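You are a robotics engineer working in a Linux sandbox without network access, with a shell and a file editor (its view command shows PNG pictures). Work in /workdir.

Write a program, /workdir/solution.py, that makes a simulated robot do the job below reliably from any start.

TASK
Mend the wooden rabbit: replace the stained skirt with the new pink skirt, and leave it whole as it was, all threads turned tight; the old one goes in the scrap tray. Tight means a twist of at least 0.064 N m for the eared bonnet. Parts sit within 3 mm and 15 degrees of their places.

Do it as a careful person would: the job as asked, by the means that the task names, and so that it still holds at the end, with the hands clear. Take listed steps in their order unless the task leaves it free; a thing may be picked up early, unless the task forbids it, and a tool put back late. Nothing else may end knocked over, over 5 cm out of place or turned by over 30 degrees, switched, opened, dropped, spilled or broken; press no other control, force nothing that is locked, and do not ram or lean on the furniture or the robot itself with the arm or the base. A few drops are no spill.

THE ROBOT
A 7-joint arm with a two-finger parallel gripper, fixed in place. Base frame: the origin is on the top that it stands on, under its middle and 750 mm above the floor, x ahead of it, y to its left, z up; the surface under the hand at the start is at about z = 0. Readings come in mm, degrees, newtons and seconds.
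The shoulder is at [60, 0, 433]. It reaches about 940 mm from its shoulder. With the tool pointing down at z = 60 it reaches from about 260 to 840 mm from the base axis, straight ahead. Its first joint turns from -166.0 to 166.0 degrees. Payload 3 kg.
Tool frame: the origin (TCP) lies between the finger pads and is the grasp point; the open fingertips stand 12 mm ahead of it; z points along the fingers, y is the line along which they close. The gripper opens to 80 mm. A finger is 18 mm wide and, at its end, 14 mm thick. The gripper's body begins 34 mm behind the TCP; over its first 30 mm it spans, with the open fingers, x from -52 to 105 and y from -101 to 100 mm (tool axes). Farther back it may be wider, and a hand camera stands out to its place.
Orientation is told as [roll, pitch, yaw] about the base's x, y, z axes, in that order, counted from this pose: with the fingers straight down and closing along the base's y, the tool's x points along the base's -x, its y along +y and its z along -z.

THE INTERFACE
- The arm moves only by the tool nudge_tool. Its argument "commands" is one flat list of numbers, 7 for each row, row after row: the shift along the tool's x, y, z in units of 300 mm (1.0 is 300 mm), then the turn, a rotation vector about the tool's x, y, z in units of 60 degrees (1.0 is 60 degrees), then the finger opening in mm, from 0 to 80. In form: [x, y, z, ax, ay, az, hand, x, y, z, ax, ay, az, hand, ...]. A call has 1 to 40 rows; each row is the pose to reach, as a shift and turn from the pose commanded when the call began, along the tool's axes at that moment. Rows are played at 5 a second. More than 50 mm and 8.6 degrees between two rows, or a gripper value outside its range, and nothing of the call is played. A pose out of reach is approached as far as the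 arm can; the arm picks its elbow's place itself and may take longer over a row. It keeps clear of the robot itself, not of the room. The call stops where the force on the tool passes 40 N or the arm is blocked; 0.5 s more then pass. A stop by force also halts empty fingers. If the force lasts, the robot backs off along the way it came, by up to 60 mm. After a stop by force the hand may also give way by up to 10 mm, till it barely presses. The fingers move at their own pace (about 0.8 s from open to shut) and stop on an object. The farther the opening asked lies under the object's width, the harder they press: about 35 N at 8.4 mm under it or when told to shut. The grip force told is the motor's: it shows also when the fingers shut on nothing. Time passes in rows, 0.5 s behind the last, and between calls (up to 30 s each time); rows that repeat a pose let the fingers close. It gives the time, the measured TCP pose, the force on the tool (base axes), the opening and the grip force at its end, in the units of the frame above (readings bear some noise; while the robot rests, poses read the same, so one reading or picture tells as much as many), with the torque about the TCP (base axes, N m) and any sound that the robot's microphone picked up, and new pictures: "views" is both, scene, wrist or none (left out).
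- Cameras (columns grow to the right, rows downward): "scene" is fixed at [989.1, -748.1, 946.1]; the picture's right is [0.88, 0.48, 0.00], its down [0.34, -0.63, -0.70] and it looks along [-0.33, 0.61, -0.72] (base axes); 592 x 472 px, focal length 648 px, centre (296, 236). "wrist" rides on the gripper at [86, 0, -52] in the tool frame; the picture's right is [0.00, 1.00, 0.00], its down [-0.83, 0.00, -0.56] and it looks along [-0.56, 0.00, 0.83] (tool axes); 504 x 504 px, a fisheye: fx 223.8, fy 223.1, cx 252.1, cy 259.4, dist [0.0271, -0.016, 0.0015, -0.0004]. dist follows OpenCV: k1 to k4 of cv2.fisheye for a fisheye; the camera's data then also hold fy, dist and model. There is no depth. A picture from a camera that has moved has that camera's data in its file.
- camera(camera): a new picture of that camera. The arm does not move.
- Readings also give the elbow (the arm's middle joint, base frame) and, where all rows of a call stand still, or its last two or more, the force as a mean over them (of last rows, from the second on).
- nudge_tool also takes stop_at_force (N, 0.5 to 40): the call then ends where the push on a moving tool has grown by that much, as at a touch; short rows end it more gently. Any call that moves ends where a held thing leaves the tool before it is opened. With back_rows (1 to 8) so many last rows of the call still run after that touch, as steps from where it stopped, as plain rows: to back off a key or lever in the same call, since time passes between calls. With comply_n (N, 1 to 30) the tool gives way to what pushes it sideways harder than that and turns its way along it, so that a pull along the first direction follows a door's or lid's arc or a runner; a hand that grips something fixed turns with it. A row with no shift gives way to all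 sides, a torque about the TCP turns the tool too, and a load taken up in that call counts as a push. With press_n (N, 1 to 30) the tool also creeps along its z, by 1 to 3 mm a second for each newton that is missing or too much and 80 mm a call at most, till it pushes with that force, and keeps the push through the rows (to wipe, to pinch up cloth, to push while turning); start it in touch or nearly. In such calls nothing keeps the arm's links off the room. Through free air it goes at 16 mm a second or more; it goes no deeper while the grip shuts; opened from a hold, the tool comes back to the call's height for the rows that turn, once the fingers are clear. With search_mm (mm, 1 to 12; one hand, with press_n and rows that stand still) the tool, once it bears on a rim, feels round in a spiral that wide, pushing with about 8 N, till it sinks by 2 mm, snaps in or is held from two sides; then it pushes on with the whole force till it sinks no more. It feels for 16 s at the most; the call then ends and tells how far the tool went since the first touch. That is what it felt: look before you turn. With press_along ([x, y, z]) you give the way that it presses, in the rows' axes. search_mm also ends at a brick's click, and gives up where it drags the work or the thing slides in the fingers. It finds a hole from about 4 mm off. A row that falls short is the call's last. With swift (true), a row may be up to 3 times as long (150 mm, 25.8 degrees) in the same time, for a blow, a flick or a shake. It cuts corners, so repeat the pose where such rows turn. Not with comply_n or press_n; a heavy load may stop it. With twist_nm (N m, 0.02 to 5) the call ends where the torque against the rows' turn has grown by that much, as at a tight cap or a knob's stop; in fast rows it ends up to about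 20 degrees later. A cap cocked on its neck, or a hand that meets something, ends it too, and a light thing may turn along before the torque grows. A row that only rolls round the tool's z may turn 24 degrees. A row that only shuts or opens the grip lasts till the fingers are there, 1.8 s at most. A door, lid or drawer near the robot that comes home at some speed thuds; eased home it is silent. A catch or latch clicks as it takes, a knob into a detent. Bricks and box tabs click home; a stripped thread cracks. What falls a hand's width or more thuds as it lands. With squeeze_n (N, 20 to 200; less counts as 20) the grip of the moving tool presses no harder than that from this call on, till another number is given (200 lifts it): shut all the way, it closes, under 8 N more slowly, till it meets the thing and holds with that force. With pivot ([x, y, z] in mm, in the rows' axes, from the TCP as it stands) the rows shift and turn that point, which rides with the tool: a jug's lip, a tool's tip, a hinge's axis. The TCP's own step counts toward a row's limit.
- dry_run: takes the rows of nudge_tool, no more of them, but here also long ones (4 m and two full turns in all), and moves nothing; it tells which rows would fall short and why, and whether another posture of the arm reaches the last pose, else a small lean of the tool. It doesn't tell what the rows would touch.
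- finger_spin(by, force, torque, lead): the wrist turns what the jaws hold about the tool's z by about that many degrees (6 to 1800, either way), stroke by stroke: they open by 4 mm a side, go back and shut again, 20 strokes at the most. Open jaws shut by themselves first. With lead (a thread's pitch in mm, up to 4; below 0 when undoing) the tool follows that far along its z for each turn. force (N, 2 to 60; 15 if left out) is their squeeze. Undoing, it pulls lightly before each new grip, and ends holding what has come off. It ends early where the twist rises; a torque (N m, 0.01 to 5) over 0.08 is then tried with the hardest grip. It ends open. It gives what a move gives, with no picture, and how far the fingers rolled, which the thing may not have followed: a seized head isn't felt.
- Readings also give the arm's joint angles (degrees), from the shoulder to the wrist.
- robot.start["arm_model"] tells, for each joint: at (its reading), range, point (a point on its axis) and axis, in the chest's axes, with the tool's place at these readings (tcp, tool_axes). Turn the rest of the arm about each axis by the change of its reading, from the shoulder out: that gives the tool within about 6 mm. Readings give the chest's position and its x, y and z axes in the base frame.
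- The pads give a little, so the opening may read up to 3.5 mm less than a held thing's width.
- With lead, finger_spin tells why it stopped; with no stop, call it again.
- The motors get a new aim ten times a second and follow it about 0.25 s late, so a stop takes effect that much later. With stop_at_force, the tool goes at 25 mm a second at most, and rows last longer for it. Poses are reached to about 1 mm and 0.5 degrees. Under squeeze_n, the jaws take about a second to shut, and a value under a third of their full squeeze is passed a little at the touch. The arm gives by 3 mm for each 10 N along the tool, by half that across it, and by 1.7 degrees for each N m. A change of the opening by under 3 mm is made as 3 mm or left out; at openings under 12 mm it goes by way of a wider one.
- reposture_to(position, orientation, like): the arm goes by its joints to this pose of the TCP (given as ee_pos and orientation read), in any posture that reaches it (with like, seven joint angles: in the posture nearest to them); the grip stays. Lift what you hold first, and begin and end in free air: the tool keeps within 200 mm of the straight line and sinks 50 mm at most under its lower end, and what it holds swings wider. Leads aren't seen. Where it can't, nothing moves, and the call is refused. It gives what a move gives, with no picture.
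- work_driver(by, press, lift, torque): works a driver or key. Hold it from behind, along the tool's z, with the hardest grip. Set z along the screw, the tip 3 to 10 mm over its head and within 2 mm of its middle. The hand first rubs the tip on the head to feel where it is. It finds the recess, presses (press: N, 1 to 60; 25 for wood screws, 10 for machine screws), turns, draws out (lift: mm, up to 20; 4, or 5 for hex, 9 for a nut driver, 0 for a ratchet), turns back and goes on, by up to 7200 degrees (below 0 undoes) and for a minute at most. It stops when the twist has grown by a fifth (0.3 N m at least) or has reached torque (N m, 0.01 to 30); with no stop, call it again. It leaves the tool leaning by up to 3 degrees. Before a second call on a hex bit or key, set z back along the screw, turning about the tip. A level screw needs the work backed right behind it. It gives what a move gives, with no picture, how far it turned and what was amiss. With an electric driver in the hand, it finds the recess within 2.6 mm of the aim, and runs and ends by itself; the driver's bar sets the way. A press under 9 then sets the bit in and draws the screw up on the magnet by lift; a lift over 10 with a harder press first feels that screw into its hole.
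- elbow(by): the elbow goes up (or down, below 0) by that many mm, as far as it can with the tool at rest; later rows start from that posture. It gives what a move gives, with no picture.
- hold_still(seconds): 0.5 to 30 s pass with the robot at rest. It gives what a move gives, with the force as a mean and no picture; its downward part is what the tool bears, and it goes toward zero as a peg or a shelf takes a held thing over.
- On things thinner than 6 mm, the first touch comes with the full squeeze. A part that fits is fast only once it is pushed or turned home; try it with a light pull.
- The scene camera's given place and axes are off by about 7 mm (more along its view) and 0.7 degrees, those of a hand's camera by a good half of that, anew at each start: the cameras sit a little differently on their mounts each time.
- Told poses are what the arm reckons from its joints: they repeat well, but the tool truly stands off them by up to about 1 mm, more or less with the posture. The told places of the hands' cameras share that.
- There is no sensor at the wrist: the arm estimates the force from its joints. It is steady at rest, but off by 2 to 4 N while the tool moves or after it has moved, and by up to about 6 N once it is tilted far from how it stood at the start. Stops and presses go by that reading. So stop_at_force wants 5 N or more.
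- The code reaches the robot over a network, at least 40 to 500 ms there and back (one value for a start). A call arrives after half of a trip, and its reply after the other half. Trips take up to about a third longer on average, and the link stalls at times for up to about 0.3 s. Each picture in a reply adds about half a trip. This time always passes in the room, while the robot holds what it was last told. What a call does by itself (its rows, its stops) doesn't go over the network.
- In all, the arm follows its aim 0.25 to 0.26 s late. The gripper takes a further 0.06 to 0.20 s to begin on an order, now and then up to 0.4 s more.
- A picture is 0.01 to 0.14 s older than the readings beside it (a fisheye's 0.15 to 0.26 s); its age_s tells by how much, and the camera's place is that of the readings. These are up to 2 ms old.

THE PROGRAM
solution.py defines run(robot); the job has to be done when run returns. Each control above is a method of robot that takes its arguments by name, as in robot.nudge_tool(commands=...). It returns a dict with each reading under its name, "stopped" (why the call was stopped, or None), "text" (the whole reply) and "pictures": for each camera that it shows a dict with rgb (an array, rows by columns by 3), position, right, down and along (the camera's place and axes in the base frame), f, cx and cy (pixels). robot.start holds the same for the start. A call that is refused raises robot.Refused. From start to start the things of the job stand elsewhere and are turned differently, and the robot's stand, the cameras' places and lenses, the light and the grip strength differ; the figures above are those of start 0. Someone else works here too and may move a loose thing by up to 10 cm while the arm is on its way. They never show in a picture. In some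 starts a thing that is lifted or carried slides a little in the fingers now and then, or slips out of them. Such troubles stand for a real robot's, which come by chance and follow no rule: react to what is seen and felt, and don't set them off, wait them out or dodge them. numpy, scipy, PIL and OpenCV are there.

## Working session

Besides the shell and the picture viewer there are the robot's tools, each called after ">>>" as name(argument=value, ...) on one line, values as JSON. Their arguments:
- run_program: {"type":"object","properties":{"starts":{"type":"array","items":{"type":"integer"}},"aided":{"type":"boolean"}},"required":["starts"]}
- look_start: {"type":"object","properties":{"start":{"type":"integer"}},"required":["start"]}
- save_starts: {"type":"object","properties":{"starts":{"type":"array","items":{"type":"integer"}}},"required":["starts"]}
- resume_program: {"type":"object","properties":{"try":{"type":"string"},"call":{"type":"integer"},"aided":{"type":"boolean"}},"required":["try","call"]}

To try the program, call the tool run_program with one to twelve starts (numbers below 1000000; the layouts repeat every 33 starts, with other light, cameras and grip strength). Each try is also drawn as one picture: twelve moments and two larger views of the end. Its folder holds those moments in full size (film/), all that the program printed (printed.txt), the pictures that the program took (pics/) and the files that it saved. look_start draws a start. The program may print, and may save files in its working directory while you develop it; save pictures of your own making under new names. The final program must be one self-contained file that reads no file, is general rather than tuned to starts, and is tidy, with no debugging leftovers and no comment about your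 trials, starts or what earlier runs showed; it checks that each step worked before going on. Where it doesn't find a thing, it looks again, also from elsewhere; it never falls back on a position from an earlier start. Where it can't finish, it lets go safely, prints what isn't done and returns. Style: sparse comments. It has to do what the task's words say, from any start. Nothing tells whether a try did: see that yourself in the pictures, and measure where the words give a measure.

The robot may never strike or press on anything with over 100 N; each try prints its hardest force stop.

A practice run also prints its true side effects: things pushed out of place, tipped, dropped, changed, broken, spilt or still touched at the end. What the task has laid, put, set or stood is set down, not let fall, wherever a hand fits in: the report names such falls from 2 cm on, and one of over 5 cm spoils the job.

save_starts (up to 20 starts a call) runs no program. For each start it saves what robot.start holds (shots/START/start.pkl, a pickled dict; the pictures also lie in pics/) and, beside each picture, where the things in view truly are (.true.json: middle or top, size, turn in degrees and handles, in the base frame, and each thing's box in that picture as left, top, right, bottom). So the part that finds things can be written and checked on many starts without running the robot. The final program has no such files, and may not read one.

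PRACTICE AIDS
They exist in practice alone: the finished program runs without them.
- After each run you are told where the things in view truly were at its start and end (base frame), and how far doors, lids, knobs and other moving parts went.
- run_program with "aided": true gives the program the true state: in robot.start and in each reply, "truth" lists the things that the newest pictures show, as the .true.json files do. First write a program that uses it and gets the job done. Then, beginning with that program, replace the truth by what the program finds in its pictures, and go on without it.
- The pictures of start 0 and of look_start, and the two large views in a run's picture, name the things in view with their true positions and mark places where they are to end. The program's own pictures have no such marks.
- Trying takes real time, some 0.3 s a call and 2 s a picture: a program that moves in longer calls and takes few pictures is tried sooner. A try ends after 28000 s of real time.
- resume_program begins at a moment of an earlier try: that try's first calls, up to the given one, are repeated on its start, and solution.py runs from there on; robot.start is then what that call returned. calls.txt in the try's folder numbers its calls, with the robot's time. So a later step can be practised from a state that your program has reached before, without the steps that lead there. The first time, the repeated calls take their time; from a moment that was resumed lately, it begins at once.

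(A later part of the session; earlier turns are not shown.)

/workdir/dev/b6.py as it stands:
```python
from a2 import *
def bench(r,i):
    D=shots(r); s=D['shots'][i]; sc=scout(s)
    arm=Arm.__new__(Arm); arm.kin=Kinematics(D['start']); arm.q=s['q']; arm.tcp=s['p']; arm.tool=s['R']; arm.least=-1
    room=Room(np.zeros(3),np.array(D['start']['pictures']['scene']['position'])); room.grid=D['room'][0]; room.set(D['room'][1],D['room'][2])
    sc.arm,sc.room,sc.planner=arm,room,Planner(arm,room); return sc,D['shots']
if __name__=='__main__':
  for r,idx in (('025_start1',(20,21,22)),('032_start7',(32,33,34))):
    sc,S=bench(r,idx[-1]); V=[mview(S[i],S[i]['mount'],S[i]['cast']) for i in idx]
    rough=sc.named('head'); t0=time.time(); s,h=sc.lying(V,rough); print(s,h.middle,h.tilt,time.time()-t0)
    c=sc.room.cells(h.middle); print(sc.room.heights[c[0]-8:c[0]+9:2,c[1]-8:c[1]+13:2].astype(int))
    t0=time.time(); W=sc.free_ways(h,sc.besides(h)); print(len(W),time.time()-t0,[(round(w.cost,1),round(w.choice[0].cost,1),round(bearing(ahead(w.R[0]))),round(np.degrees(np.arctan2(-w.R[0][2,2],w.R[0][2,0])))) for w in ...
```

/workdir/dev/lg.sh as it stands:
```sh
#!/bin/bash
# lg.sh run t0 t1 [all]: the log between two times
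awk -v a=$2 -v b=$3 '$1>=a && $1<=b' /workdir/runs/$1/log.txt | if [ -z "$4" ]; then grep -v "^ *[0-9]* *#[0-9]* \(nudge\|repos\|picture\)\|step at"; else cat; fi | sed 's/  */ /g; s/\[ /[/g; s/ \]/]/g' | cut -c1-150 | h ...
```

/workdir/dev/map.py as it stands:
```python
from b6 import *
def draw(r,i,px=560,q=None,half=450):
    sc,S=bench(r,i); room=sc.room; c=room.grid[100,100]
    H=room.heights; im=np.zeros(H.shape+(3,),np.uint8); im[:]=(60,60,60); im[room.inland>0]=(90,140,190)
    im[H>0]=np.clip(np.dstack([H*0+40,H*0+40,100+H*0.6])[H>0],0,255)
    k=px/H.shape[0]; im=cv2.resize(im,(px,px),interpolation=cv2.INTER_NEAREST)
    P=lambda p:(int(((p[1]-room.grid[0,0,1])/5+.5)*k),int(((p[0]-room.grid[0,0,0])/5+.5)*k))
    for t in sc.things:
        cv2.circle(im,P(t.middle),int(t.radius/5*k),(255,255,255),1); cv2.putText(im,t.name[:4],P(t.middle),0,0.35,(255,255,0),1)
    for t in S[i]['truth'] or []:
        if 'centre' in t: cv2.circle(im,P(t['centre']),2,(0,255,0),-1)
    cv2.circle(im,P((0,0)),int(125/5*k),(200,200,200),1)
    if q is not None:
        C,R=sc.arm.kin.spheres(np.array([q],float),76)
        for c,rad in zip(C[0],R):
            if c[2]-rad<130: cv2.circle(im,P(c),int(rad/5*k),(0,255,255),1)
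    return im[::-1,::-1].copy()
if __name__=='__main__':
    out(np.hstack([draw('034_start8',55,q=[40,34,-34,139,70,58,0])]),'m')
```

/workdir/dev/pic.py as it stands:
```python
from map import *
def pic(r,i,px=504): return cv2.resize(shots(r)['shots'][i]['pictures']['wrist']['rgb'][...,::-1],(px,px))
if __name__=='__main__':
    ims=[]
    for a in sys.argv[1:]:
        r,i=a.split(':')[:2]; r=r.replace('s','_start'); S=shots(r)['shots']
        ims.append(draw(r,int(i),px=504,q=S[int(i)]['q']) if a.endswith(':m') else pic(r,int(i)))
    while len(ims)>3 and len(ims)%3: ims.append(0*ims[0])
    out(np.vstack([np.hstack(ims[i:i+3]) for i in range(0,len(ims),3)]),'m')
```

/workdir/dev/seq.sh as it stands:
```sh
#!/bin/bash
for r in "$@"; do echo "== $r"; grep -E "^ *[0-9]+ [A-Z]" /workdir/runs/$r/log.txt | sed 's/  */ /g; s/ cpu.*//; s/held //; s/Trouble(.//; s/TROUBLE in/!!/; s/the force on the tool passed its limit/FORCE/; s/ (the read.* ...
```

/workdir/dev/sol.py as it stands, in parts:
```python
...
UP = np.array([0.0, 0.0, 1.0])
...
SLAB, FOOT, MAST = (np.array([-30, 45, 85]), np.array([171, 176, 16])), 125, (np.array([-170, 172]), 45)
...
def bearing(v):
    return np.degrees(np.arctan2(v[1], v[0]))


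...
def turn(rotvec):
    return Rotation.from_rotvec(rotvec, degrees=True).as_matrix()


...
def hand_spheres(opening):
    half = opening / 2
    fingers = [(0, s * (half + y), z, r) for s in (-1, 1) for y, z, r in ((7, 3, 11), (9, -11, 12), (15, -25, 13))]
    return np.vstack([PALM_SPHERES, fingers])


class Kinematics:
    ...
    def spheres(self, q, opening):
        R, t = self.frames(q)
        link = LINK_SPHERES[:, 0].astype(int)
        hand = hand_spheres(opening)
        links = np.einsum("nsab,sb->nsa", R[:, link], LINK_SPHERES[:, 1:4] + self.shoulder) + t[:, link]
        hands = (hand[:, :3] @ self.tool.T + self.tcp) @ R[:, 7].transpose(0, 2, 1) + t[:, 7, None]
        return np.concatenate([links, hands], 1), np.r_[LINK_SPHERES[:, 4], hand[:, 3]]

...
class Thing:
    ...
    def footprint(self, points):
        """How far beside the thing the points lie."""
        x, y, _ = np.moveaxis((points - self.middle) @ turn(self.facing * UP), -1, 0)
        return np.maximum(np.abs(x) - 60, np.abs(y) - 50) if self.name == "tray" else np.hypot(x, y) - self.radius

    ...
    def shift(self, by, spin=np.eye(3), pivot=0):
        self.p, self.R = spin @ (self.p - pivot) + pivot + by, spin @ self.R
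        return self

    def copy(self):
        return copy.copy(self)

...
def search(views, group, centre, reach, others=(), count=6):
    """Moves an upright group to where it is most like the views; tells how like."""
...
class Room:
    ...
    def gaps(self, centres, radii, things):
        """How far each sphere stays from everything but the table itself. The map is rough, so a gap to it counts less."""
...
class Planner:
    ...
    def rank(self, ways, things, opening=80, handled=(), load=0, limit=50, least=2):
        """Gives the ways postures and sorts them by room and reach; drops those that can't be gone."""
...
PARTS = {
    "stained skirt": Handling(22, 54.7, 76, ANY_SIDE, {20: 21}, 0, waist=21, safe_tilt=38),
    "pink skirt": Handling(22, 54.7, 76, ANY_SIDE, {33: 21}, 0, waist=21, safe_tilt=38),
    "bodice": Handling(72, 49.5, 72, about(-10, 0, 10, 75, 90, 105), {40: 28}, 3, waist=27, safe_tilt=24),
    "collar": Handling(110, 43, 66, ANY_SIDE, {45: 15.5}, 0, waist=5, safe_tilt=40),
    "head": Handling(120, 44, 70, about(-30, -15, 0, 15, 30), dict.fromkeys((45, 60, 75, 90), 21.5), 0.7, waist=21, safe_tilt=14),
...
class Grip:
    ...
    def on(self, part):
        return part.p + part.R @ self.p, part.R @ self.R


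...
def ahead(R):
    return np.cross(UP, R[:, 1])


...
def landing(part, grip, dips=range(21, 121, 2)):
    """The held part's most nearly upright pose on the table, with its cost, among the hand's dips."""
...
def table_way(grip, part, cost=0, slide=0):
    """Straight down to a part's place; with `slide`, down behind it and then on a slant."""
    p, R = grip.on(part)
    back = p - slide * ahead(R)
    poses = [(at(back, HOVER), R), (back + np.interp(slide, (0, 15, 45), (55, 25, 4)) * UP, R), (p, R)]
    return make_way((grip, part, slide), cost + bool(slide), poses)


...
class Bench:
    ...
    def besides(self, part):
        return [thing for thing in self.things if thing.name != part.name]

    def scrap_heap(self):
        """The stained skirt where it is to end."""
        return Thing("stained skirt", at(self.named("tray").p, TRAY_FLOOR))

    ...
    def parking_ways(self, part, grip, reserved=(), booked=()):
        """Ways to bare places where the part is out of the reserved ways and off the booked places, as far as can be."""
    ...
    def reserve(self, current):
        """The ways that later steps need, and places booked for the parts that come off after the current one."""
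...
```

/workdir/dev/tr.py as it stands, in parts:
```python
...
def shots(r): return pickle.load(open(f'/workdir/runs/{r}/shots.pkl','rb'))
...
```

```bash
cd /workdir; N=24 dev/lg.sh 039_start63 266 310 all | cut -c1-190; N=12 dev/lg.sh 039_start63 560 596 all | cut -c1-150; grep -n "out of reach" runs/039_start63/calls.txt | head -3 | cut -c1-400; cd dev; python - <<'E'
from map import *
S=shots('039_start63')['shots']
idx=[i for i,s in enumerate(S) if s['held']]
print([(i,S[i]['held'][0],S[i]['n']) for i in idx][:40], len(S))
E
```

```text
 266 #124 nudge 6 [357.2, -87.6, 216.9] F [-0.6, -0.4, -0.9] Tz 0.01 w 6.0 [-72 22 66 144 140 -33 -142] 
 266 step at call 124
 266 PARK held bonnet cpu 44
 268 #126 picture 19
 268 check_grip 1.42 0s bonnet at [357 -89 178] err [-0.6 -1.3 -0.2] f -100 df -0 tilt 1/0
 278 #127 nudge 25 [293.8, -213.3, 229.7] F [0.4, -0.3, -1.4] Tz 0.04 w 6.0 [-86 11 54 145 149 -27 -122] 
 280 #128 repos 0 [294.2, -213.0, 229.6] F [0.1, -0.9, -1.2] Tz 0.06 w 6.0 [-90 12 59 145 146 -28 -119] 
 285 #129 nudge 26 [190.7, -310.0, 257.4] F [0.4, -0.8, 0.3] Tz 0.08 w 6.0 [-101 2 44 145 156 -23 -100] 
 286 #130 repos 0 [190.4, -309.2, 257.9] F [0.1, -0.8, 0.6] Tz -0.03 w 6.0 [-101 1 44 146 156 -22 -100] 
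 290 #131 nudge 15 [220.3, -242.4, 213.0] F [0.1, -2.0, 0.6] Tz 0.04 w 6.0 [-85 4 42 154 148 -16 -46] 
 291 #132 repos 0 [219.2, -242.6, 213.2] F [0.0, -1.5, 0.1] Tz -0.06 w 6.0 [-86 4 42 154 148 -16 -46] 
 295 #133 nudge 15 [222.0, -171.7, 177.9] F [1.6, -2.1, -0.9] Tz 0.03 w 6.0 [-60 5 30 162 140 -10 8] 
 296 #134 repos 0 [222.0, -171.8, 176.8] F [1.0, -1.9, -1.5] Tz -0.03 w 6.0 [-61 5 31 162 140 -10 7] 
 300 #135 nudge 14 [197.7, -107.2, 149.7] F [2.2, -2.6, 0.6] Tz -0.09 w 6.0 [-35 9 11 167 152 -4 34] 
 301 #136 repos 0 [197.2, -107.9, 149.8] F [0.9, -1.0, -1.1] Tz -0.03 w 6.0 [-32 7 13 170 137 -3 55] 
 301 went way 0 of 6 cost 17.0 heading -30 dip 89 dq [2 0 -2 0 1 0 -1]
 302 #138 picture 20
 302 check_grip 1.71 0s bonnet at [198 -108 111] err [-0.1 -0.3 1.1] f 60 df 0 tilt 0/1
 304 #139 nudge 1 [197.1, -106.3, 149.7] F [0.7, -1.7, -0.4] Tz 0.01 w 6.0 [-31 7 13 170 138 -3 55] 
 308 #140 nudge 21 f7 [197.4, -106.0, 59.9] F [-0.3, -0.9, -0.7] Tz 0.02 w 6.0 [-5 32 -14 161 152 15 41] out of reach, approached as far as the arm ca
 308 TROUBLE in park OutOfReach('a pose was out of reach')
 308 step at call 140
 308 RECOVER held bonnet cpu 49
 560 #253 nudge 10 [303.9, -311.3, 206.8] F [1.1, -2.4, 1.5] Tz -0.1 w 6.0 [-66 5 24 163 47 -6 -25] 
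 561 #254 repos 0 [303.2, -310.6, 206.4] F [-0.4, -2.3, 0.5] Tz -0.1 w 6.0 [-71 5 29 163 44 -6 -24] 
 564 #255 nudge 9 [329.3, -306.9, 209.3] F [-0.6, -0.7, -0.3] Tz 0.03 w 6.0 [-60 5 18 163 28 -5 -38] 
 565 #256 repos 0 [328.8, -306.8, 209.3] F [-0.6, 0.6, -1.4] Tz 0.0 w 6.0 [-63 4 17 164 16 -5 -28] 
 567 #257 nudge 9 [343.4, -294.0, 208.6] F [1.0, -0.6, 0.2] Tz 0.05 w 6.0 [-57 4 11 164 3 -4 -45] 
 568 #258 repos 0 [343.1, -293.6, 208.6] F [0.2, -0.9, -0.1] Tz -0.11 w 6.0 [-60 4 13 164 -2 -4 -42] 
 571 #259 nudge 8 [344.0, -275.2, 203.2] F [-0.6, -0.7, -0.7] Tz -0.04 w 6.0 [-47 4 -3 164 -24 -1 -51] 
 572 #260 repos 0 [344.0, -276.5, 204.9] F [-0.2, -1.7, 0.4] Tz 0.05 w 6.0 [-52 4 1 163 -30 -1 -46] 
 574 #261 nudge 9 [331.4, -255.1, 195.8] F [1.3, -1.8, 0.1] Tz -0.08 w 6.0 [-49 4 -5 163 -54 0 -56] 
 575 #262 repos 0 [331.3, -256.9, 196.6] F [1.4, -1.4, -0.4] Tz -0.1 w 6.0 [-50 4 -4 164 -52 0 -58] 
 578 #263 nudge 9 [308.0, -242.4, 188.3] F [1.6, -2.2, -0.4] Tz 0.0 w 6.0 [-47 4 -9 162 -82 3 -59] 
 579 #264 repos 0 [307.4, -242.9, 188.7] F [0.8, -2.1, -0.7] Tz -0.04 w 6.0 [-48 4 -9 163 -80 2 -62] 
[(13, 'pink skirt', 52), (14, 'pink skirt', 70), (18, 'bonnet', 121), (19, 'bonnet', 126), (20, 'bonnet', 138), (21, 'bonnet', 144), (22, 'bonnet', 172), (23, 'bonnet', 178), (24, 'bonnet', 188), (25, 'bonnet', 194), (26, 'bonnet', 222), (27, 'bonnet', 228), (28, 'bonnet', 238), (29, 'bonnet', 244), (30, 'bonnet', 285), (31, 'bonnet', 293), (32, 'bonnet', 299), (33, 'bonnet', 301), (34, 'bonnet', 311), (42, 'head', 351), (43, 'head', 361), (47, 'collar', 387), (48, 'collar', 391), (52, 'bodice', 416), (53, 'bodice', 419), (54, 'bodice', 422), (55, 'bodice', 425), (56, 'bodice', 428), (57, 'bodice', 431), (58, 'bodice', 434)] 59
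```

```bash
cd /workdir/dev; python - <<'E'
from map import *
from pic import pic
D=shots('039_start63'); S=D['shots']
sc=cv2.resize(D['start']['pictures']['scene']['rgb'][...,::-1],(702,560))
out(np.hstack([draw('039_start63',19),draw('039_start63',52),sc]),'m')
E
ls /workdir/runs | grep start30; N=900 ./seq.sh 039_start63 $(ls /workdir/runs | grep start30)
```

```text
013_start30
016_start30
018_start30
019_start30
020_start30
034_start30
035_start30
== 039_start63
 0 SURVEY; 74 FETCH pink; 110 PARK pink; 162 TAKE_OFF bonnet; 266 PARK bonnet; 308 !! park OutOfReach('a pose was out of reach; 316 PARK bonnet; 382 !! park OutOfReach('a pose was out of reach; 389 PARK bonnet; 417 !! park OutOfReach('a pose was out of reach; 425 PARK bonnet; 491 !! park OutOfReach('a pose was out of reach; 499 PARK bonnet; 525 !! park OutOfReach('a pose was out of reach; 533 PARK bonnet; 591 !! park Bump("stopped in row 18: the arm wa; 596 FIND stand bonnet; 670 PARK bonnet; 711 INSPECT; 733 TAKE_OFF head; 770 PARK head; 822 TAKE_OFF collar; 854 PARK collar; 885 TAKE_OFF bodice; 913 PARK bodice; 914 !! park the arm finds no clear way'); 920 PARK bodice; 921 !! park the arm finds no clear way'); 928 PARK bodice; 929 !! park the arm finds no clear way'); 934 PARK bodice; 936 !! park the arm finds no clear way'); 940 PARK bodice; 942 !! park the arm finds no clear way'); 9

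== 013_start30

== 016_start30

== 018_start30

== 019_start30

== 020_start30

== 034_start30
 0 SURVEY; 35 TAKE_OFF bonnet; 163 PARK bonnet; 211 INSPECT; 236 TAKE_OFF head; 272 PARK head; 318 TAKE_OFF collar; 348 PARK collar; 380 TAKE_OFF bodice; 411 PARK bodice; 449 TAKE_OFF old; 485 SCRAP old; 522 FETCH pink; 553 PARK pink; 610 FETCH pink; 638 PUT_ON pink; 691 FETCH bodice; 716 PUT_ON bodice; 770 FETCH collar; 797 PUT_ON collar; 839 FETCH head; 866 PUT_ON head; 928 !! put_on something is in the hand's way"); 932 PUT_ON head; 1026 INSPECT; 1052 FETCH bonnet; 1085 PUT_ON bonnet; 1086 PARK bonnet; 1117 FETCH bonnet; 1142 PUT_ON bonnet; 1143 PARK bonnet; 1168 FETCH bonnet; 1192 PUT_ON bonnet; 1193 PARK bonnet; 1218 FETCH bonnet; 1242 PUT_ON bonnet; 1243 PARK bonnet; 1268 FETCH bonnet; 1292 PUT_ON bonnet; 1294 PARK bonnet; 1319 FETCH bonnet; 1343 PUT_ON bonnet; 1344 PARK bonnet; 1369 FETCH bonnet; 1394 PUT_ON bonnet; 1395 PARK bonnet; 1420 FETCH bonnet; 1444 PUT_ON bonnet; 1445 PAR

== 035_start30
 0 SURVEY; 34 TAKE_OFF bonnet; 159 PARK bonnet; 208 INSPECT; 230 TAKE_OFF head; 259 !! take_off Slip('the part slipped in the f; 266 FIND head; 284 TAKE_OFF head; 320 PARK head; 374 TAKE_OFF collar; 409 PARK collar; 444 TAKE_OFF bodice; 477 PARK bodice; 519 TAKE_OFF old; 555 SCRAP old; 594 FETCH pink; 626 PARK pink; 657 FETCH pink; 681 !! fetch something is in the hand's way"); 692 FETCH pink; 714 !! fetch something is in the hand's way"); 725 FETCH pink; 743 !! fetch something is in the hand's way"); 755 FETCH pink; 780 PUT_ON pink; 835 FETCH bodice; 861 DROP bodice 80 60; 892 FIND bodice; 939 FETCH bodice; 985 PUT_ON bodice; 1053 FETCH collar; 1080 PUT_ON collar; 1126 FETCH head; 1158 PARK head; 1202 FETCH head; 1228 PUT_ON head; 1293 INSPECT; 1317 FETCH bonnet; 1345 DROP bonnet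 30 60; 1382 FIND bonnet; 1423 FETCH bonnet; 1457 PARK bonnet; 1487 FETCH bonnet; 1513 PUT_ON bonnet; 1515 PA
grep: /workdir/runs/013_start30/log.txt: No such file or directory
grep: /workdir/runs/016_start30/log.txt: No such file or directory
grep: /workdir/runs/018_start30/log.txt: No such file or directory
grep: /workdir/runs/019_start30/log.txt: No such file or directory
grep: /workdir/runs/020_start30/log.txt: No such file or directory
```

View /workdir/view/m.png

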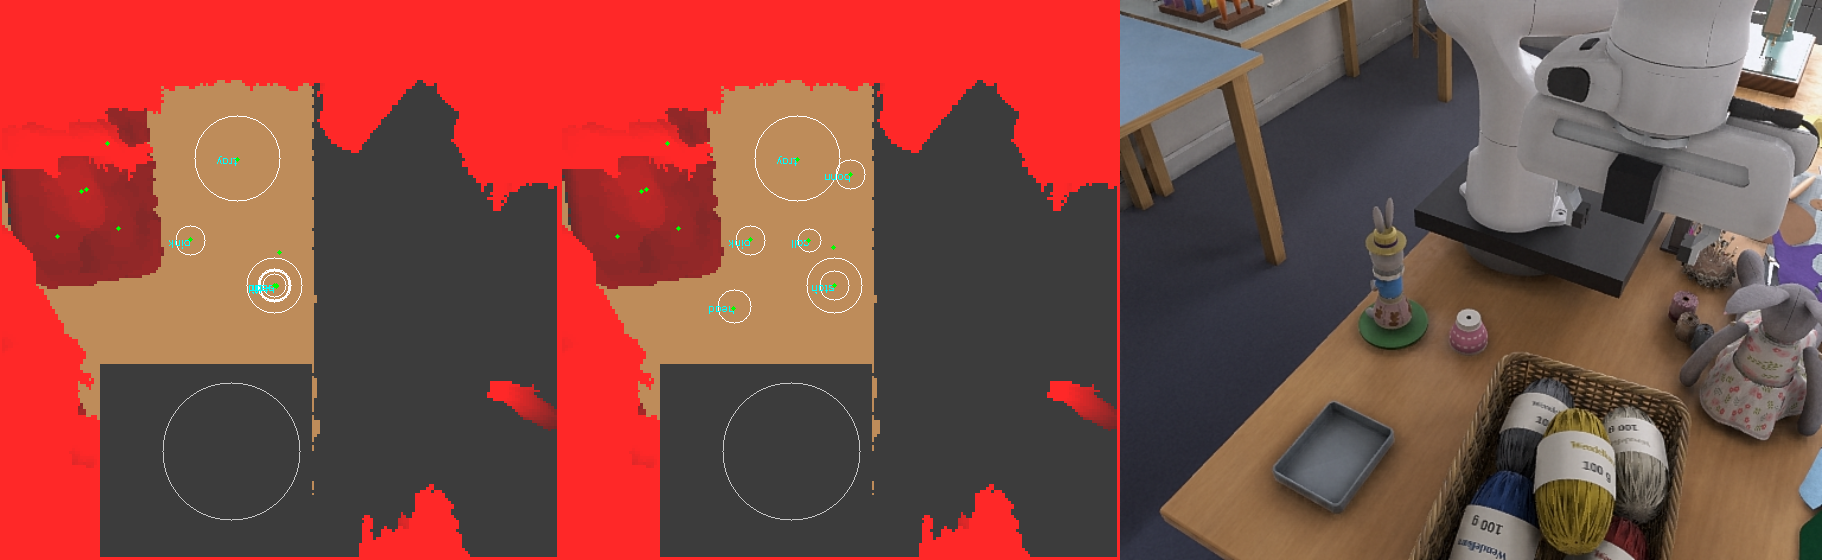

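```bash
cd /workdir; N=14 dev/lg.sh 039_start63 885 921 | cut -c1-140;  N=4 dev/lg.sh 039_start63 110 150 | cut -c1-140; N=4 dev/lg.sh 039_start63 670 700 | cut -c1-140; grep -m1 "#140" runs/039_start63/log.txt | cut -c150-; cd dev; cat > d14.py <<'E'
from map import *
def hd(w,i=0): return round(float(w.cost),1),round(bearing(ahead(w.R[i]))),round(np.degrees(np.arctan2(-w.R[0][2,2],w.R[0][2,0]))),w.p[-1].round().astype(int).tolist()
for i in (19,34,42,47,52):
    sc,S=bench('039_start63',i); part=sc.held; t=time.time()
    ways,booked=sc.reserve(part); print(i,part.name,'reserved',[hd(w) for w in ways])
    W=sc.parking_ways(part,sc.grip,ways,booked); print('   ->',len(W),[hd(w) for w in W[:2]],'free:',[hd(w) for w in sc.parking_ways(part,sc.grip)[:1]],round(time.time()-t))
E
python d14.py
```

```text
 885 locate 1.75 0s collar at [378 -32 0] err [-0.6 -1.2 0.] f -135 df 1 tilt 0/0
 885 TAKE_OFF bodice cpu 110
 887 went way 0 of 42 cost 4.6 heading -175 dip 40 dq [0 0 0 0 0 0 0]
 890 locate 1.47 0s stand at [298 -78 0] err [0.2 -0.6 0.] f -100 df -0 tilt 0/0
 896 locate 1.47 0s stand at [298 -78 0] err [-0.1 -0.7 0.] f -100 df -0 tilt 0/0
 913 PARK held bodice cpu 111
 914 check_grip 1.34 0s bodice at [368 -72 189] err [0.2 -1.2 0.1] f -100 df 0 tilt 1/0
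 914 no ways
 914 TROUBLE in park Trouble('the arm finds no clear way')
 914 RECOVER held bodice cpu 114
 920 PARK held bodice cpu 114
 921 check_grip 1.31 3s bodice at [368 -72 189] err [0.3 -1.3 0.2] f -100 df 0 tilt 1/0
 921 no ways
 921 TROUBLE in park Trouble('the arm finds no clear way')
 110 PARK held pink skirt cpu 38
 111 check_grip 1.33 0s pink skirt at [271 37 129] err [1.4 0.2 -0.4] f -200 df -174 tilt 2/0
 134 #60 REFUSED reposture_to it found no way there; nothing moved [-32. 25. 51. 148. 124. -13. 11.] [14. 11. 10. 160. 87. 4. 58.]
 143 went way 0 of 5 cost 23.1 heading 59 dip 79 dq [-1 0 1 0 1 0 -1]
 670 search 0.50 stand at [298 -77 0] err [0.2 0.1 0.] f -100 df -0 tilt 0/0
 670 match3 1.36 mv [-0.5 -0.4 0.] stand at [298 -77 0] err [-0.3 -0.3 0.] f -100 df -1 tilt 0/0
 670 PARK held bonnet cpu 77
 674 check_grip 1.37 0s bonnet at [360 -186 307] err [-0.3 -0.6 -0.4] f -150 df 0 tilt 38/39
 the arm can: row 20 (row 20: the arm would meet the robot's body; short by 7.0 mm and 0.0 degrees)
19 bonnet reserved [(5.4, 110, 20, [298, -77, 43]), (6.4, -175, 40, [298, -77, 100]), (2.8, -160, 45, [298, -77, 126]), (4.2, -85, 90, [298, -77, 142]), (7.1, 170, 90, [298, -77, 200]), (2.7, -154, 33, [300, -76, 43]), (3.5, 54, 55, [524, -13, 37]), (3.6, 120, 33, [379, 74, 21]), (9.9, 180, 39, [198, 73, 28]), (7.2, 105, 45, [408, -92, 16]), (11.2, 120, 89, [498, -107, 22])]
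   -> 6 [(16.6, -30, 89, [198, -107, 39]), (17.0, -30, 89, [198, -107, 39])] free: [(3.9, 45, 89, [408, -47, 39])] 2
34 bonnet reserved [(4.9, 109, 20, [298, -77, 43]), (5.4, -111, 40, [298, -77, 100]), (2.0, -155, 45, [298, -77, 126]), (5.1, -101, 90, [298, -77, 142]), (8.2, 169, 90, [298, -77, 200]), (1.9, -155, 33, [299, -77, 43]), (3.6, 54, 55, [524, -13, 37]), (3.2, 120, 33, [379, 74, 21]), (9.2, 180, 39, [198, 73, 28]), (6.8, 105, 45, [408, -92, 16]), (10.4, 120, 89, [498, -107, 22])]
   -> 24 [(10.1, 105, 93, [514, -108, 39]), (10.1, 135, 93, [515, -108, 39])] free: [(3.4, -30, 93, [406, -62, 39])] 3
42 head reserved [(5.5, -154, 20, [298, -77, 43]), (5.2, -110, 40, [298, -77, 100]), (2.4, -160, 45, [298, -77, 126]), (3.7, -100, 90, [298, -77, 142]), (2.8, -148, 33, [300, -76, 43]), (3.5, -54, 55, [524, -9, 37]), (4.5, 120, 33, [379, 74, 21]), (10.0, -165, 39, [213, 43, 28]), (9.9, -135, 45, [228, 13, 16])]
   -> 1 [(17.0, -30, 89, [198, -107, 22])] free: [(5.3, 150, 89, [408, -32, 22])] 2
47 collar reserved [(4.7, 109, 20, [298, -77, 43]), (4.5, -175, 40, [298, -77, 100]), (1.3, -160, 45, [298, -77, 126]), (1.9, -148, 33, [300, -76, 43]), (3.7, -54, 55, [524, -9, 37]), (3.4, 120, 33, [379, 74, 21]), (8.2, 150, 39, [378, -2, 28])]
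   -> 0 [] free: [] 4
52 bodice reserved [(4.7, 127, 20, [298, -78, 43]), (4.5, -175, 40, [298, -78, 100]), (4.9, 128, 33, [299, -79, 43]), (3.7, -54, 55, [524, -9, 37]), (3.3, 120, 33, [379, 74, 21])]
   -> 0 [] free: [] 2
```

```bash
cd /workdir/dev; cat > d14.py <<'E'
from map import *
def hd(w,i=0): return round(float(w.cost),1),round(bearing(ahead(w.R[i]))),w.p[-1].round().astype(int).tolist()
for i in (47,52):
    sc,S=bench('039_start63',i); part=sc.held; grip=sc.grip; t=time.time(); room=sc.room
    others, pose = [*sc.besides(part), sc.scrap_heap()], landing(part, grip)[1]
    for margin in (12,4):
        space = room.inland[::2, ::2] - part.radius; places = room.grid[::2, ::2][space > margin]
        places=places[np.min([th.footprint(places) for th in others], 0) - part.radius>8]
        H=hand_spheres(PARTS[part.name].opening); ways=[]
        for heading in range(0,360,10):
            ps=pose.copy().shift(0,turn(heading*UP)); p,R=grip.on(ps)
            g=room.gaps(places[:,None]+p+H[:,:3]@R.T,H[:,3],others).min(1)
            ways+=[table_way(grip,ps.copy().shift(pl),0) for pl in places[g>2]]
        print(part.name,margin,len(places),len(ways),time.time()-t)
        W=sc.planner.rank(ways,others,PARTS[part.name].opening,load=part.radius,limit=600)
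        seen={}
        for w in W: seen.setdefault(tuple((w.p[-1][:2]//50).tolist()),w)
        print(len(W),[hd(w) for w in seen.values()][:8],time.time()-t)
kin=sc.arm.kin
for q in ([-5,32,-14,161,152,15,41],[-48,4,-9,163,-80,2,-62],[60,30,7,154,-20,30,9]):
    C,r=kin.spheres(np.array([q],float),50); g=np.linalg.norm(C[0,:7,None]-C[0,None,13:],axis=-1)-r[:7,None]-r[13:]
    G=room.gaps(C[0],r,[]); print(q,g.min().round(),np.unravel_index(g.argmin(),g.shape),G[4:].min().round(),G[4:].argmin()+4)
print(kin.limits.T)
E
python d14.py; N=8 ./lg.sh 039_start63 578 592 all | cut -c1-150; grep -h "robot's body" /workdir/runs/03[4-9]*/log.txt | sed 's/  */ /g' | cut -c1-200 | head -20
```

```text
collar 12 436 63 0.14313197135925293
56 [(5.2, 150, [378, -7, 16]), (5.4, 140, [388, 13, 16]), (6.0, 80, [418, -117, 16]), (8.0, 100, [198, -117, 16])] 0.2631070613861084
collar 4 498 68 0.421720027923584
66 [(3.0, 80, [408, -117, 16]), (5.2, 150, [378, -7, 16]), (5.4, 140, [388, 13, 16]), (5.6, 80, [398, -117, 16]), (8.0, 100, [198, -117, 16])] 0.5474905967712402
bodice 12 209 21 0.07219672203063965
5 [(4.9, 80, [408, -106, 29])] 0.13027453422546387
bodice 4 293 39 0.2254016399383545
33 [(4.9, 80, [408, -106, 29]), (5.6, 80, [398, -106, 29]), (7.0, 100, [208, -116, 29]), (8.2, 100, [198, -116, 29])] 0.30532336235046387
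[-5, 32, -14, 161, 152, 15, 41] 17.0 (np.int64(0), np.int64(23)) 6.0 35
[-48, 4, -9, 163, -80, 2, -62] 75.0 (np.int64(5), np.int64(0)) 79.0 21
[60, 30, 7, 154, -20, 30, 9] 72.0 (np.int64(0), np.int64(24)) -32.0 16
[[-164.  -99. -164.    6. -164.  -33. -209.]
 [ 164.   99.  164.  174.  164.  179.  119.]]
 578 #263 nudge 9 [308.0, -242.4, 188.3] F [1.6, -2.2, -0.4] Tz 0.0 w 6.0 [-47 4 -9 162 -82 3 -59] 
 579 #264 repos 0 [307.4, -242.9, 188.7] F [0.8, -2.1, -0.7] Tz -0.04 w 6.0 [-48 4 -9 163 -80 2 -62] 
 582 #265 nudge 10 [274.5, -236.7, 181.9] F [0.4, -1.3, 0.6] Tz -0.03 w 6.0 [-48 3 -12 163 -100 5 -74] 
 583 #266 repos 0 [274.6, -237.0, 181.7] F [0.6, -1.2, 0.3] Tz -0.09 w 6.0 [-35 3 -24 163 -100 4 -73] 
 586 #267 nudge 10 [238.0, -240.3, 176.3] F [-0.5, -1.6, -0.2] Tz 0.09 w 6.0 [-37 3 -26 162 -126 6 -80] 
 587 #268 repos 0 [238.2, -240.2, 176.5] F [-0.3, -1.8, 0.0] Tz 0.1 w 6.0 [-37 3 -26 162 -126 6 -80] 
 591 #269 nudge 19 [206.5, -130.3, 152.7] F [-0.3, 0.3, 0.1] Tz 0.03 w 6.0 [-22 8 -37 169 -127 -4 -81] stopped in row 18: the arm was blocked (arm nea
 591 TROUBLE in park Bump("stopped in row 18: the arm was blocked (arm near the robot's body); the commanded pose is now the measured one")
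 474 #238 nudge 9 f7 [174.2, 68.6, 137.1] F [-0.7, -0.6, 1.4] Tz 0.3 w 75.8 [ 26 24 -22 162 -139 -20 -28] out of reach, approached as far as the arm can: row 4 (row 4: the arm would meet the robot's b
 478 #241 nudge 16 f9 [174.4, 68.5, 149.5] F [0.0, 0.1, -0.5] Tz 0.25 w 75.8 [ 30 22 -25 162 -142 -22 -24] out of reach, approached as far as the arm can: row 4 (row 4: the arm would meet the robot's 
 749 #431 nudge 9 f7 [174.4, 66.2, 144.4] F [-0.8, -0.2, 0.7] Tz 0.27 w 76.3 [-23 28 48 161 148 -20 62] out of reach, approached as far as the arm can: row 3 (row 3: the arm would meet the robot's bod
 753 #434 nudge 15 f9 [174.6, 66.6, 152.7] F [-0.1, -1.5, -0.5] Tz 0.16 w 76.3 [-27 28 52 161 148 -22 63] out of reach, approached as far as the arm can: row 3 (row 3: the arm would meet the robot's b
 226 #105 nudge 21 f7 [202.1, 112.2, 59.0] F [1.8, -3.1, 4.0] Tz 0.21 w 5.9 [ 71 33 -14 159 152 14 72] out of reach, approached as far as the arm can: row 20 (row 20: the arm would meet the robot's bo
 234 #107 nudge 32 f9 [202.9, 111.9, 182.8] F [0.9, -1.6, 1.3] Tz 0.1 w 5.9 [-21 4 68 165 159 -13 52] out of reach, approached as far as the arm can: row 26 (row 26: the arm would meet the robot's bod
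 267 #131 nudge 21 f7 [202.5, 81.4, 57.8] F [-0.8, -2.6, 4.7] Tz -0.08 w 5.9 [ 61 33 -13 161 153 15 62] out of reach, approached as far as the arm can: row 20 (row 20: the arm would meet the robot's b
 275 #133 nudge 32 f9 [202.1, 82.3, 176.8] F [-0.6, -2.7, 2.0] Tz 0.01 w 5.9 [-15 4 52 167 165 -11 37] out of reach, approached as far as the arm can: row 25 (row 25: the arm would meet the robot's bo
 293 #143 nudge 21 f7 [203.0, 51.8, 145.8] F [1.3, -0.1, 3.2] Tz 0.02 w 5.9 [ 30 8 7 170 149 -2 82] out of reach, approached as far as the arm can: row 2 (row 2: the arm would meet the robot's body; s
 297 #145 nudge 15 f9 [202.8, 51.6, 170.5] F [-0.1, -0.4, 3.7] Tz 0.09 w 5.9 [-14 3 42 169 164 -9 59] out of reach, approached as far as the arm can: row 6 (row 6: the arm would meet the robot's body;
 525 #268 nudge 14 [240.2, -11.5, 127.0] F [-0.8, 0.0, 0.1] Tz 0.04 w 55.1 [-65 31 47 157 152 -13 76] out of reach, approached as far as the arm can: row 7 (row 7: the arm would meet the robot's body;
 308 #140 nudge 21 f7 [197.4, -106.0, 59.9] F [-0.3, -0.9, -0.7] Tz 0.02 w 6.0 [ -5 32 -14 161 152 15 41] out of reach, approached as far as the arm can: row 20 (row 20: the arm would meet the robot's
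 316 #142 nudge 32 f9 [196.5, -106.3, 177.9] F [-0.6, -1.6, 0.0] Tz 0.09 w 6.0 [-89 4 58 166 163 -11 16] out of reach, approached as far as the arm can: row 25 (row 25: the arm would meet the robot's 
 382 #174 nudge 21 f7 [197.2, -106.2, 59.7] F [-0.9, -1.2, 0.3] Tz -0.03 w 6.0 [ -71 32 14 160 -152 14 -56] out of reach, approached as far as the arm can: row 20 (row 20: the arm would meet the robot
 389 #176 nudge 32 f9 [197.7, -105.6, 177.6] F [-0.2, -2.1, -2.0] Tz -0.08 w 6.0 [ 6 4 -52 166 -163 -11 -32] out of reach, approached as far as the arm can: row 25 (row 25: the arm would meet the robo
 417 #190 nudge 21 f7 [197.4, -106.3, 59.8] F [1.9, -2.0, 1.6] Tz -0.12 w 6.0 [ -72 32 14 160 -152 15 -57] out of reach, approached as far as the arm can: row 20 (row 20: the arm would meet the robot'
 425 #192 nudge 32 f9 [197.2, -106.5, 177.7] F [1.5, -0.2, -1.1] Tz -0.05 w 6.0 [ 6 4 -52 166 -163 -11 -32] out of reach, approached as far as the arm can: row 25 (row 25: the arm would meet the robot
 491 #224 nudge 21 f7 [196.7, -106.0, 58.3] F [-0.4, -3.2, -0.4] Tz 0.03 w 6.0 [ -6 33 -12 160 148 13 45] out of reach, approached as far as the arm can: row 20 (row 20: the arm would meet the robot's
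 499 #226 nudge 32 f9 [197.7, -106.5, 177.1] F [1.1, -1.2, -1.1] Tz -0.04 w 6.0 [-98 8 74 167 145 -14 40] out of reach, approached as far as the arm can: row 25 (row 25: the arm would meet the robot's
 525 #240 nudge 21 f7 [196.8, -107.0, 57.3] F [-0.7, -1.3, -0.7] Tz -0.04 w 6.0 [ -6 33 -12 159 146 12 48] out of reach, approached as far as the arm can: row 20 (row 20: the arm would meet the robot'
```

```bash
cd /workdir/dev; cat > d15.py <<'E'
from map import *
import re,glob
sc,S=bench('039_start63',52); kin=sc.arm.kin
bad,good=[],[]
for f in glob.glob('/workdir/runs/03[4-9]*/log.txt'):
    for l in open(f):
        m=re.search(r' w ([\d.]+) \[([-\d ]+)\]',l)
        if m and '#' in l:
            q=[float(x) for x in m.group(2).split()]
            if len(q)==7: (bad if "robot's body" in l else good).append(q+[float(m.group(1)),'f9' in l])
bad=np.array([b for b in bad if not b[8]]); good=np.array(good)
def feats(Q):
    C,r=kin.spheres(Q[:,:7],60); g=np.linalg.norm(C[:,:7,None]-C[:,None,13:],axis=-1)-r[:7,None]-r[13:]
    slab=np.linalg.norm(np.maximum(np.abs(C-SLAB[0])-SLAB[1],0),axis=-1)-r
    return g,slab,C
g,slab,C=feats(bad)
for i,b in enumerate(bad):
    a=np.unravel_index(g[i].argmin(),g[i].shape)
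    print(b[:7].astype(int),'self',g[i].min().round(),a[0],a[1]+13,'links',g[i][:,:8].min().round(),np.unravel_index(g[i][:,:8].argmin(),(7,8))[0],np.unravel_index(g[i][:,:8].argmin(),(7,8))[1]+13,'slab',slab[i,8:].min().round(),slab[i,8:].argmin()+8,'l',slab[i,8:21].min().round())
g,slab,C=feats(good)
print(len(good),np.sort(g.min((1,2)))[[0,3,10,30,100,300]].round(),np.sort(g[:,:,:8].min((1,2)))[[0,3,10,30,100,300]].round(),np.sort(slab[:,8:21].min(1))[[0,3,10,30,100,300]].round(),np.sort(slab[:,21:].min(1))[[0,3,10,30,100,300]].round())
E
python d15.py
```

```text
[  26   24  -22  162 -139  -20  -28] self 7.0 0 33 links 53.0 0 20 slab 32.0 44 l 132.0
[-23  28  48 161 148 -20  62] self 11.0 0 44 links 53.0 1 20 slab 38.0 44 l 137.0
[ -5  32 -14 161 152  15  41] self 17.0 0 36 links 27.0 0 20 slab 6.0 35 l 58.0
[ -71   32   14  160 -152   14  -56] self 24.0 0 36 links 33.0 0 20 slab 11.0 35 l 61.0
[ -72   32   14  160 -152   15  -57] self 25.0 0 36 links 34.0 0 20 slab 9.0 35 l 59.0
[ -6  33 -12 160 148  13  45] self 18.0 0 36 links 30.0 0 20 slab 6.0 35 l 58.0
[ -6  33 -12 159 146  12  48] self 27.0 0 36 links 39.0 0 20 slab 13.0 35 l 62.0
[ -22    8  -37  169 -127   -4  -81] self 17.0 3 14 links 17.0 3 14 slab 62.0 44 l 146.0
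[ 71  33 -14 159 152  14  72] self 31.0 0 36 links 37.0 0 20 slab 9.0 35 l 60.0
[ 61  33 -13 161 153  15  62] self 14.0 0 36 links 23.0 0 20 slab 10.0 35 l 61.0
[ 30   8   7 170 149  -2  82] self 15.0 0 33 links 36.0 2 19 slab 58.0 44 l 141.0
[-65  31  47 157 152 -13  76] self 2.0 0 33 links 72.0 0 20 slab 52.0 33 l 137.0
23183 [ 1.  7. 10. 13. 19. 32.] [14. 17. 22. 29. 34. 52.] [ 44.  46.  53.  64.  88. 113.] [-0.  1.  4. 10. 24. 39.]
```

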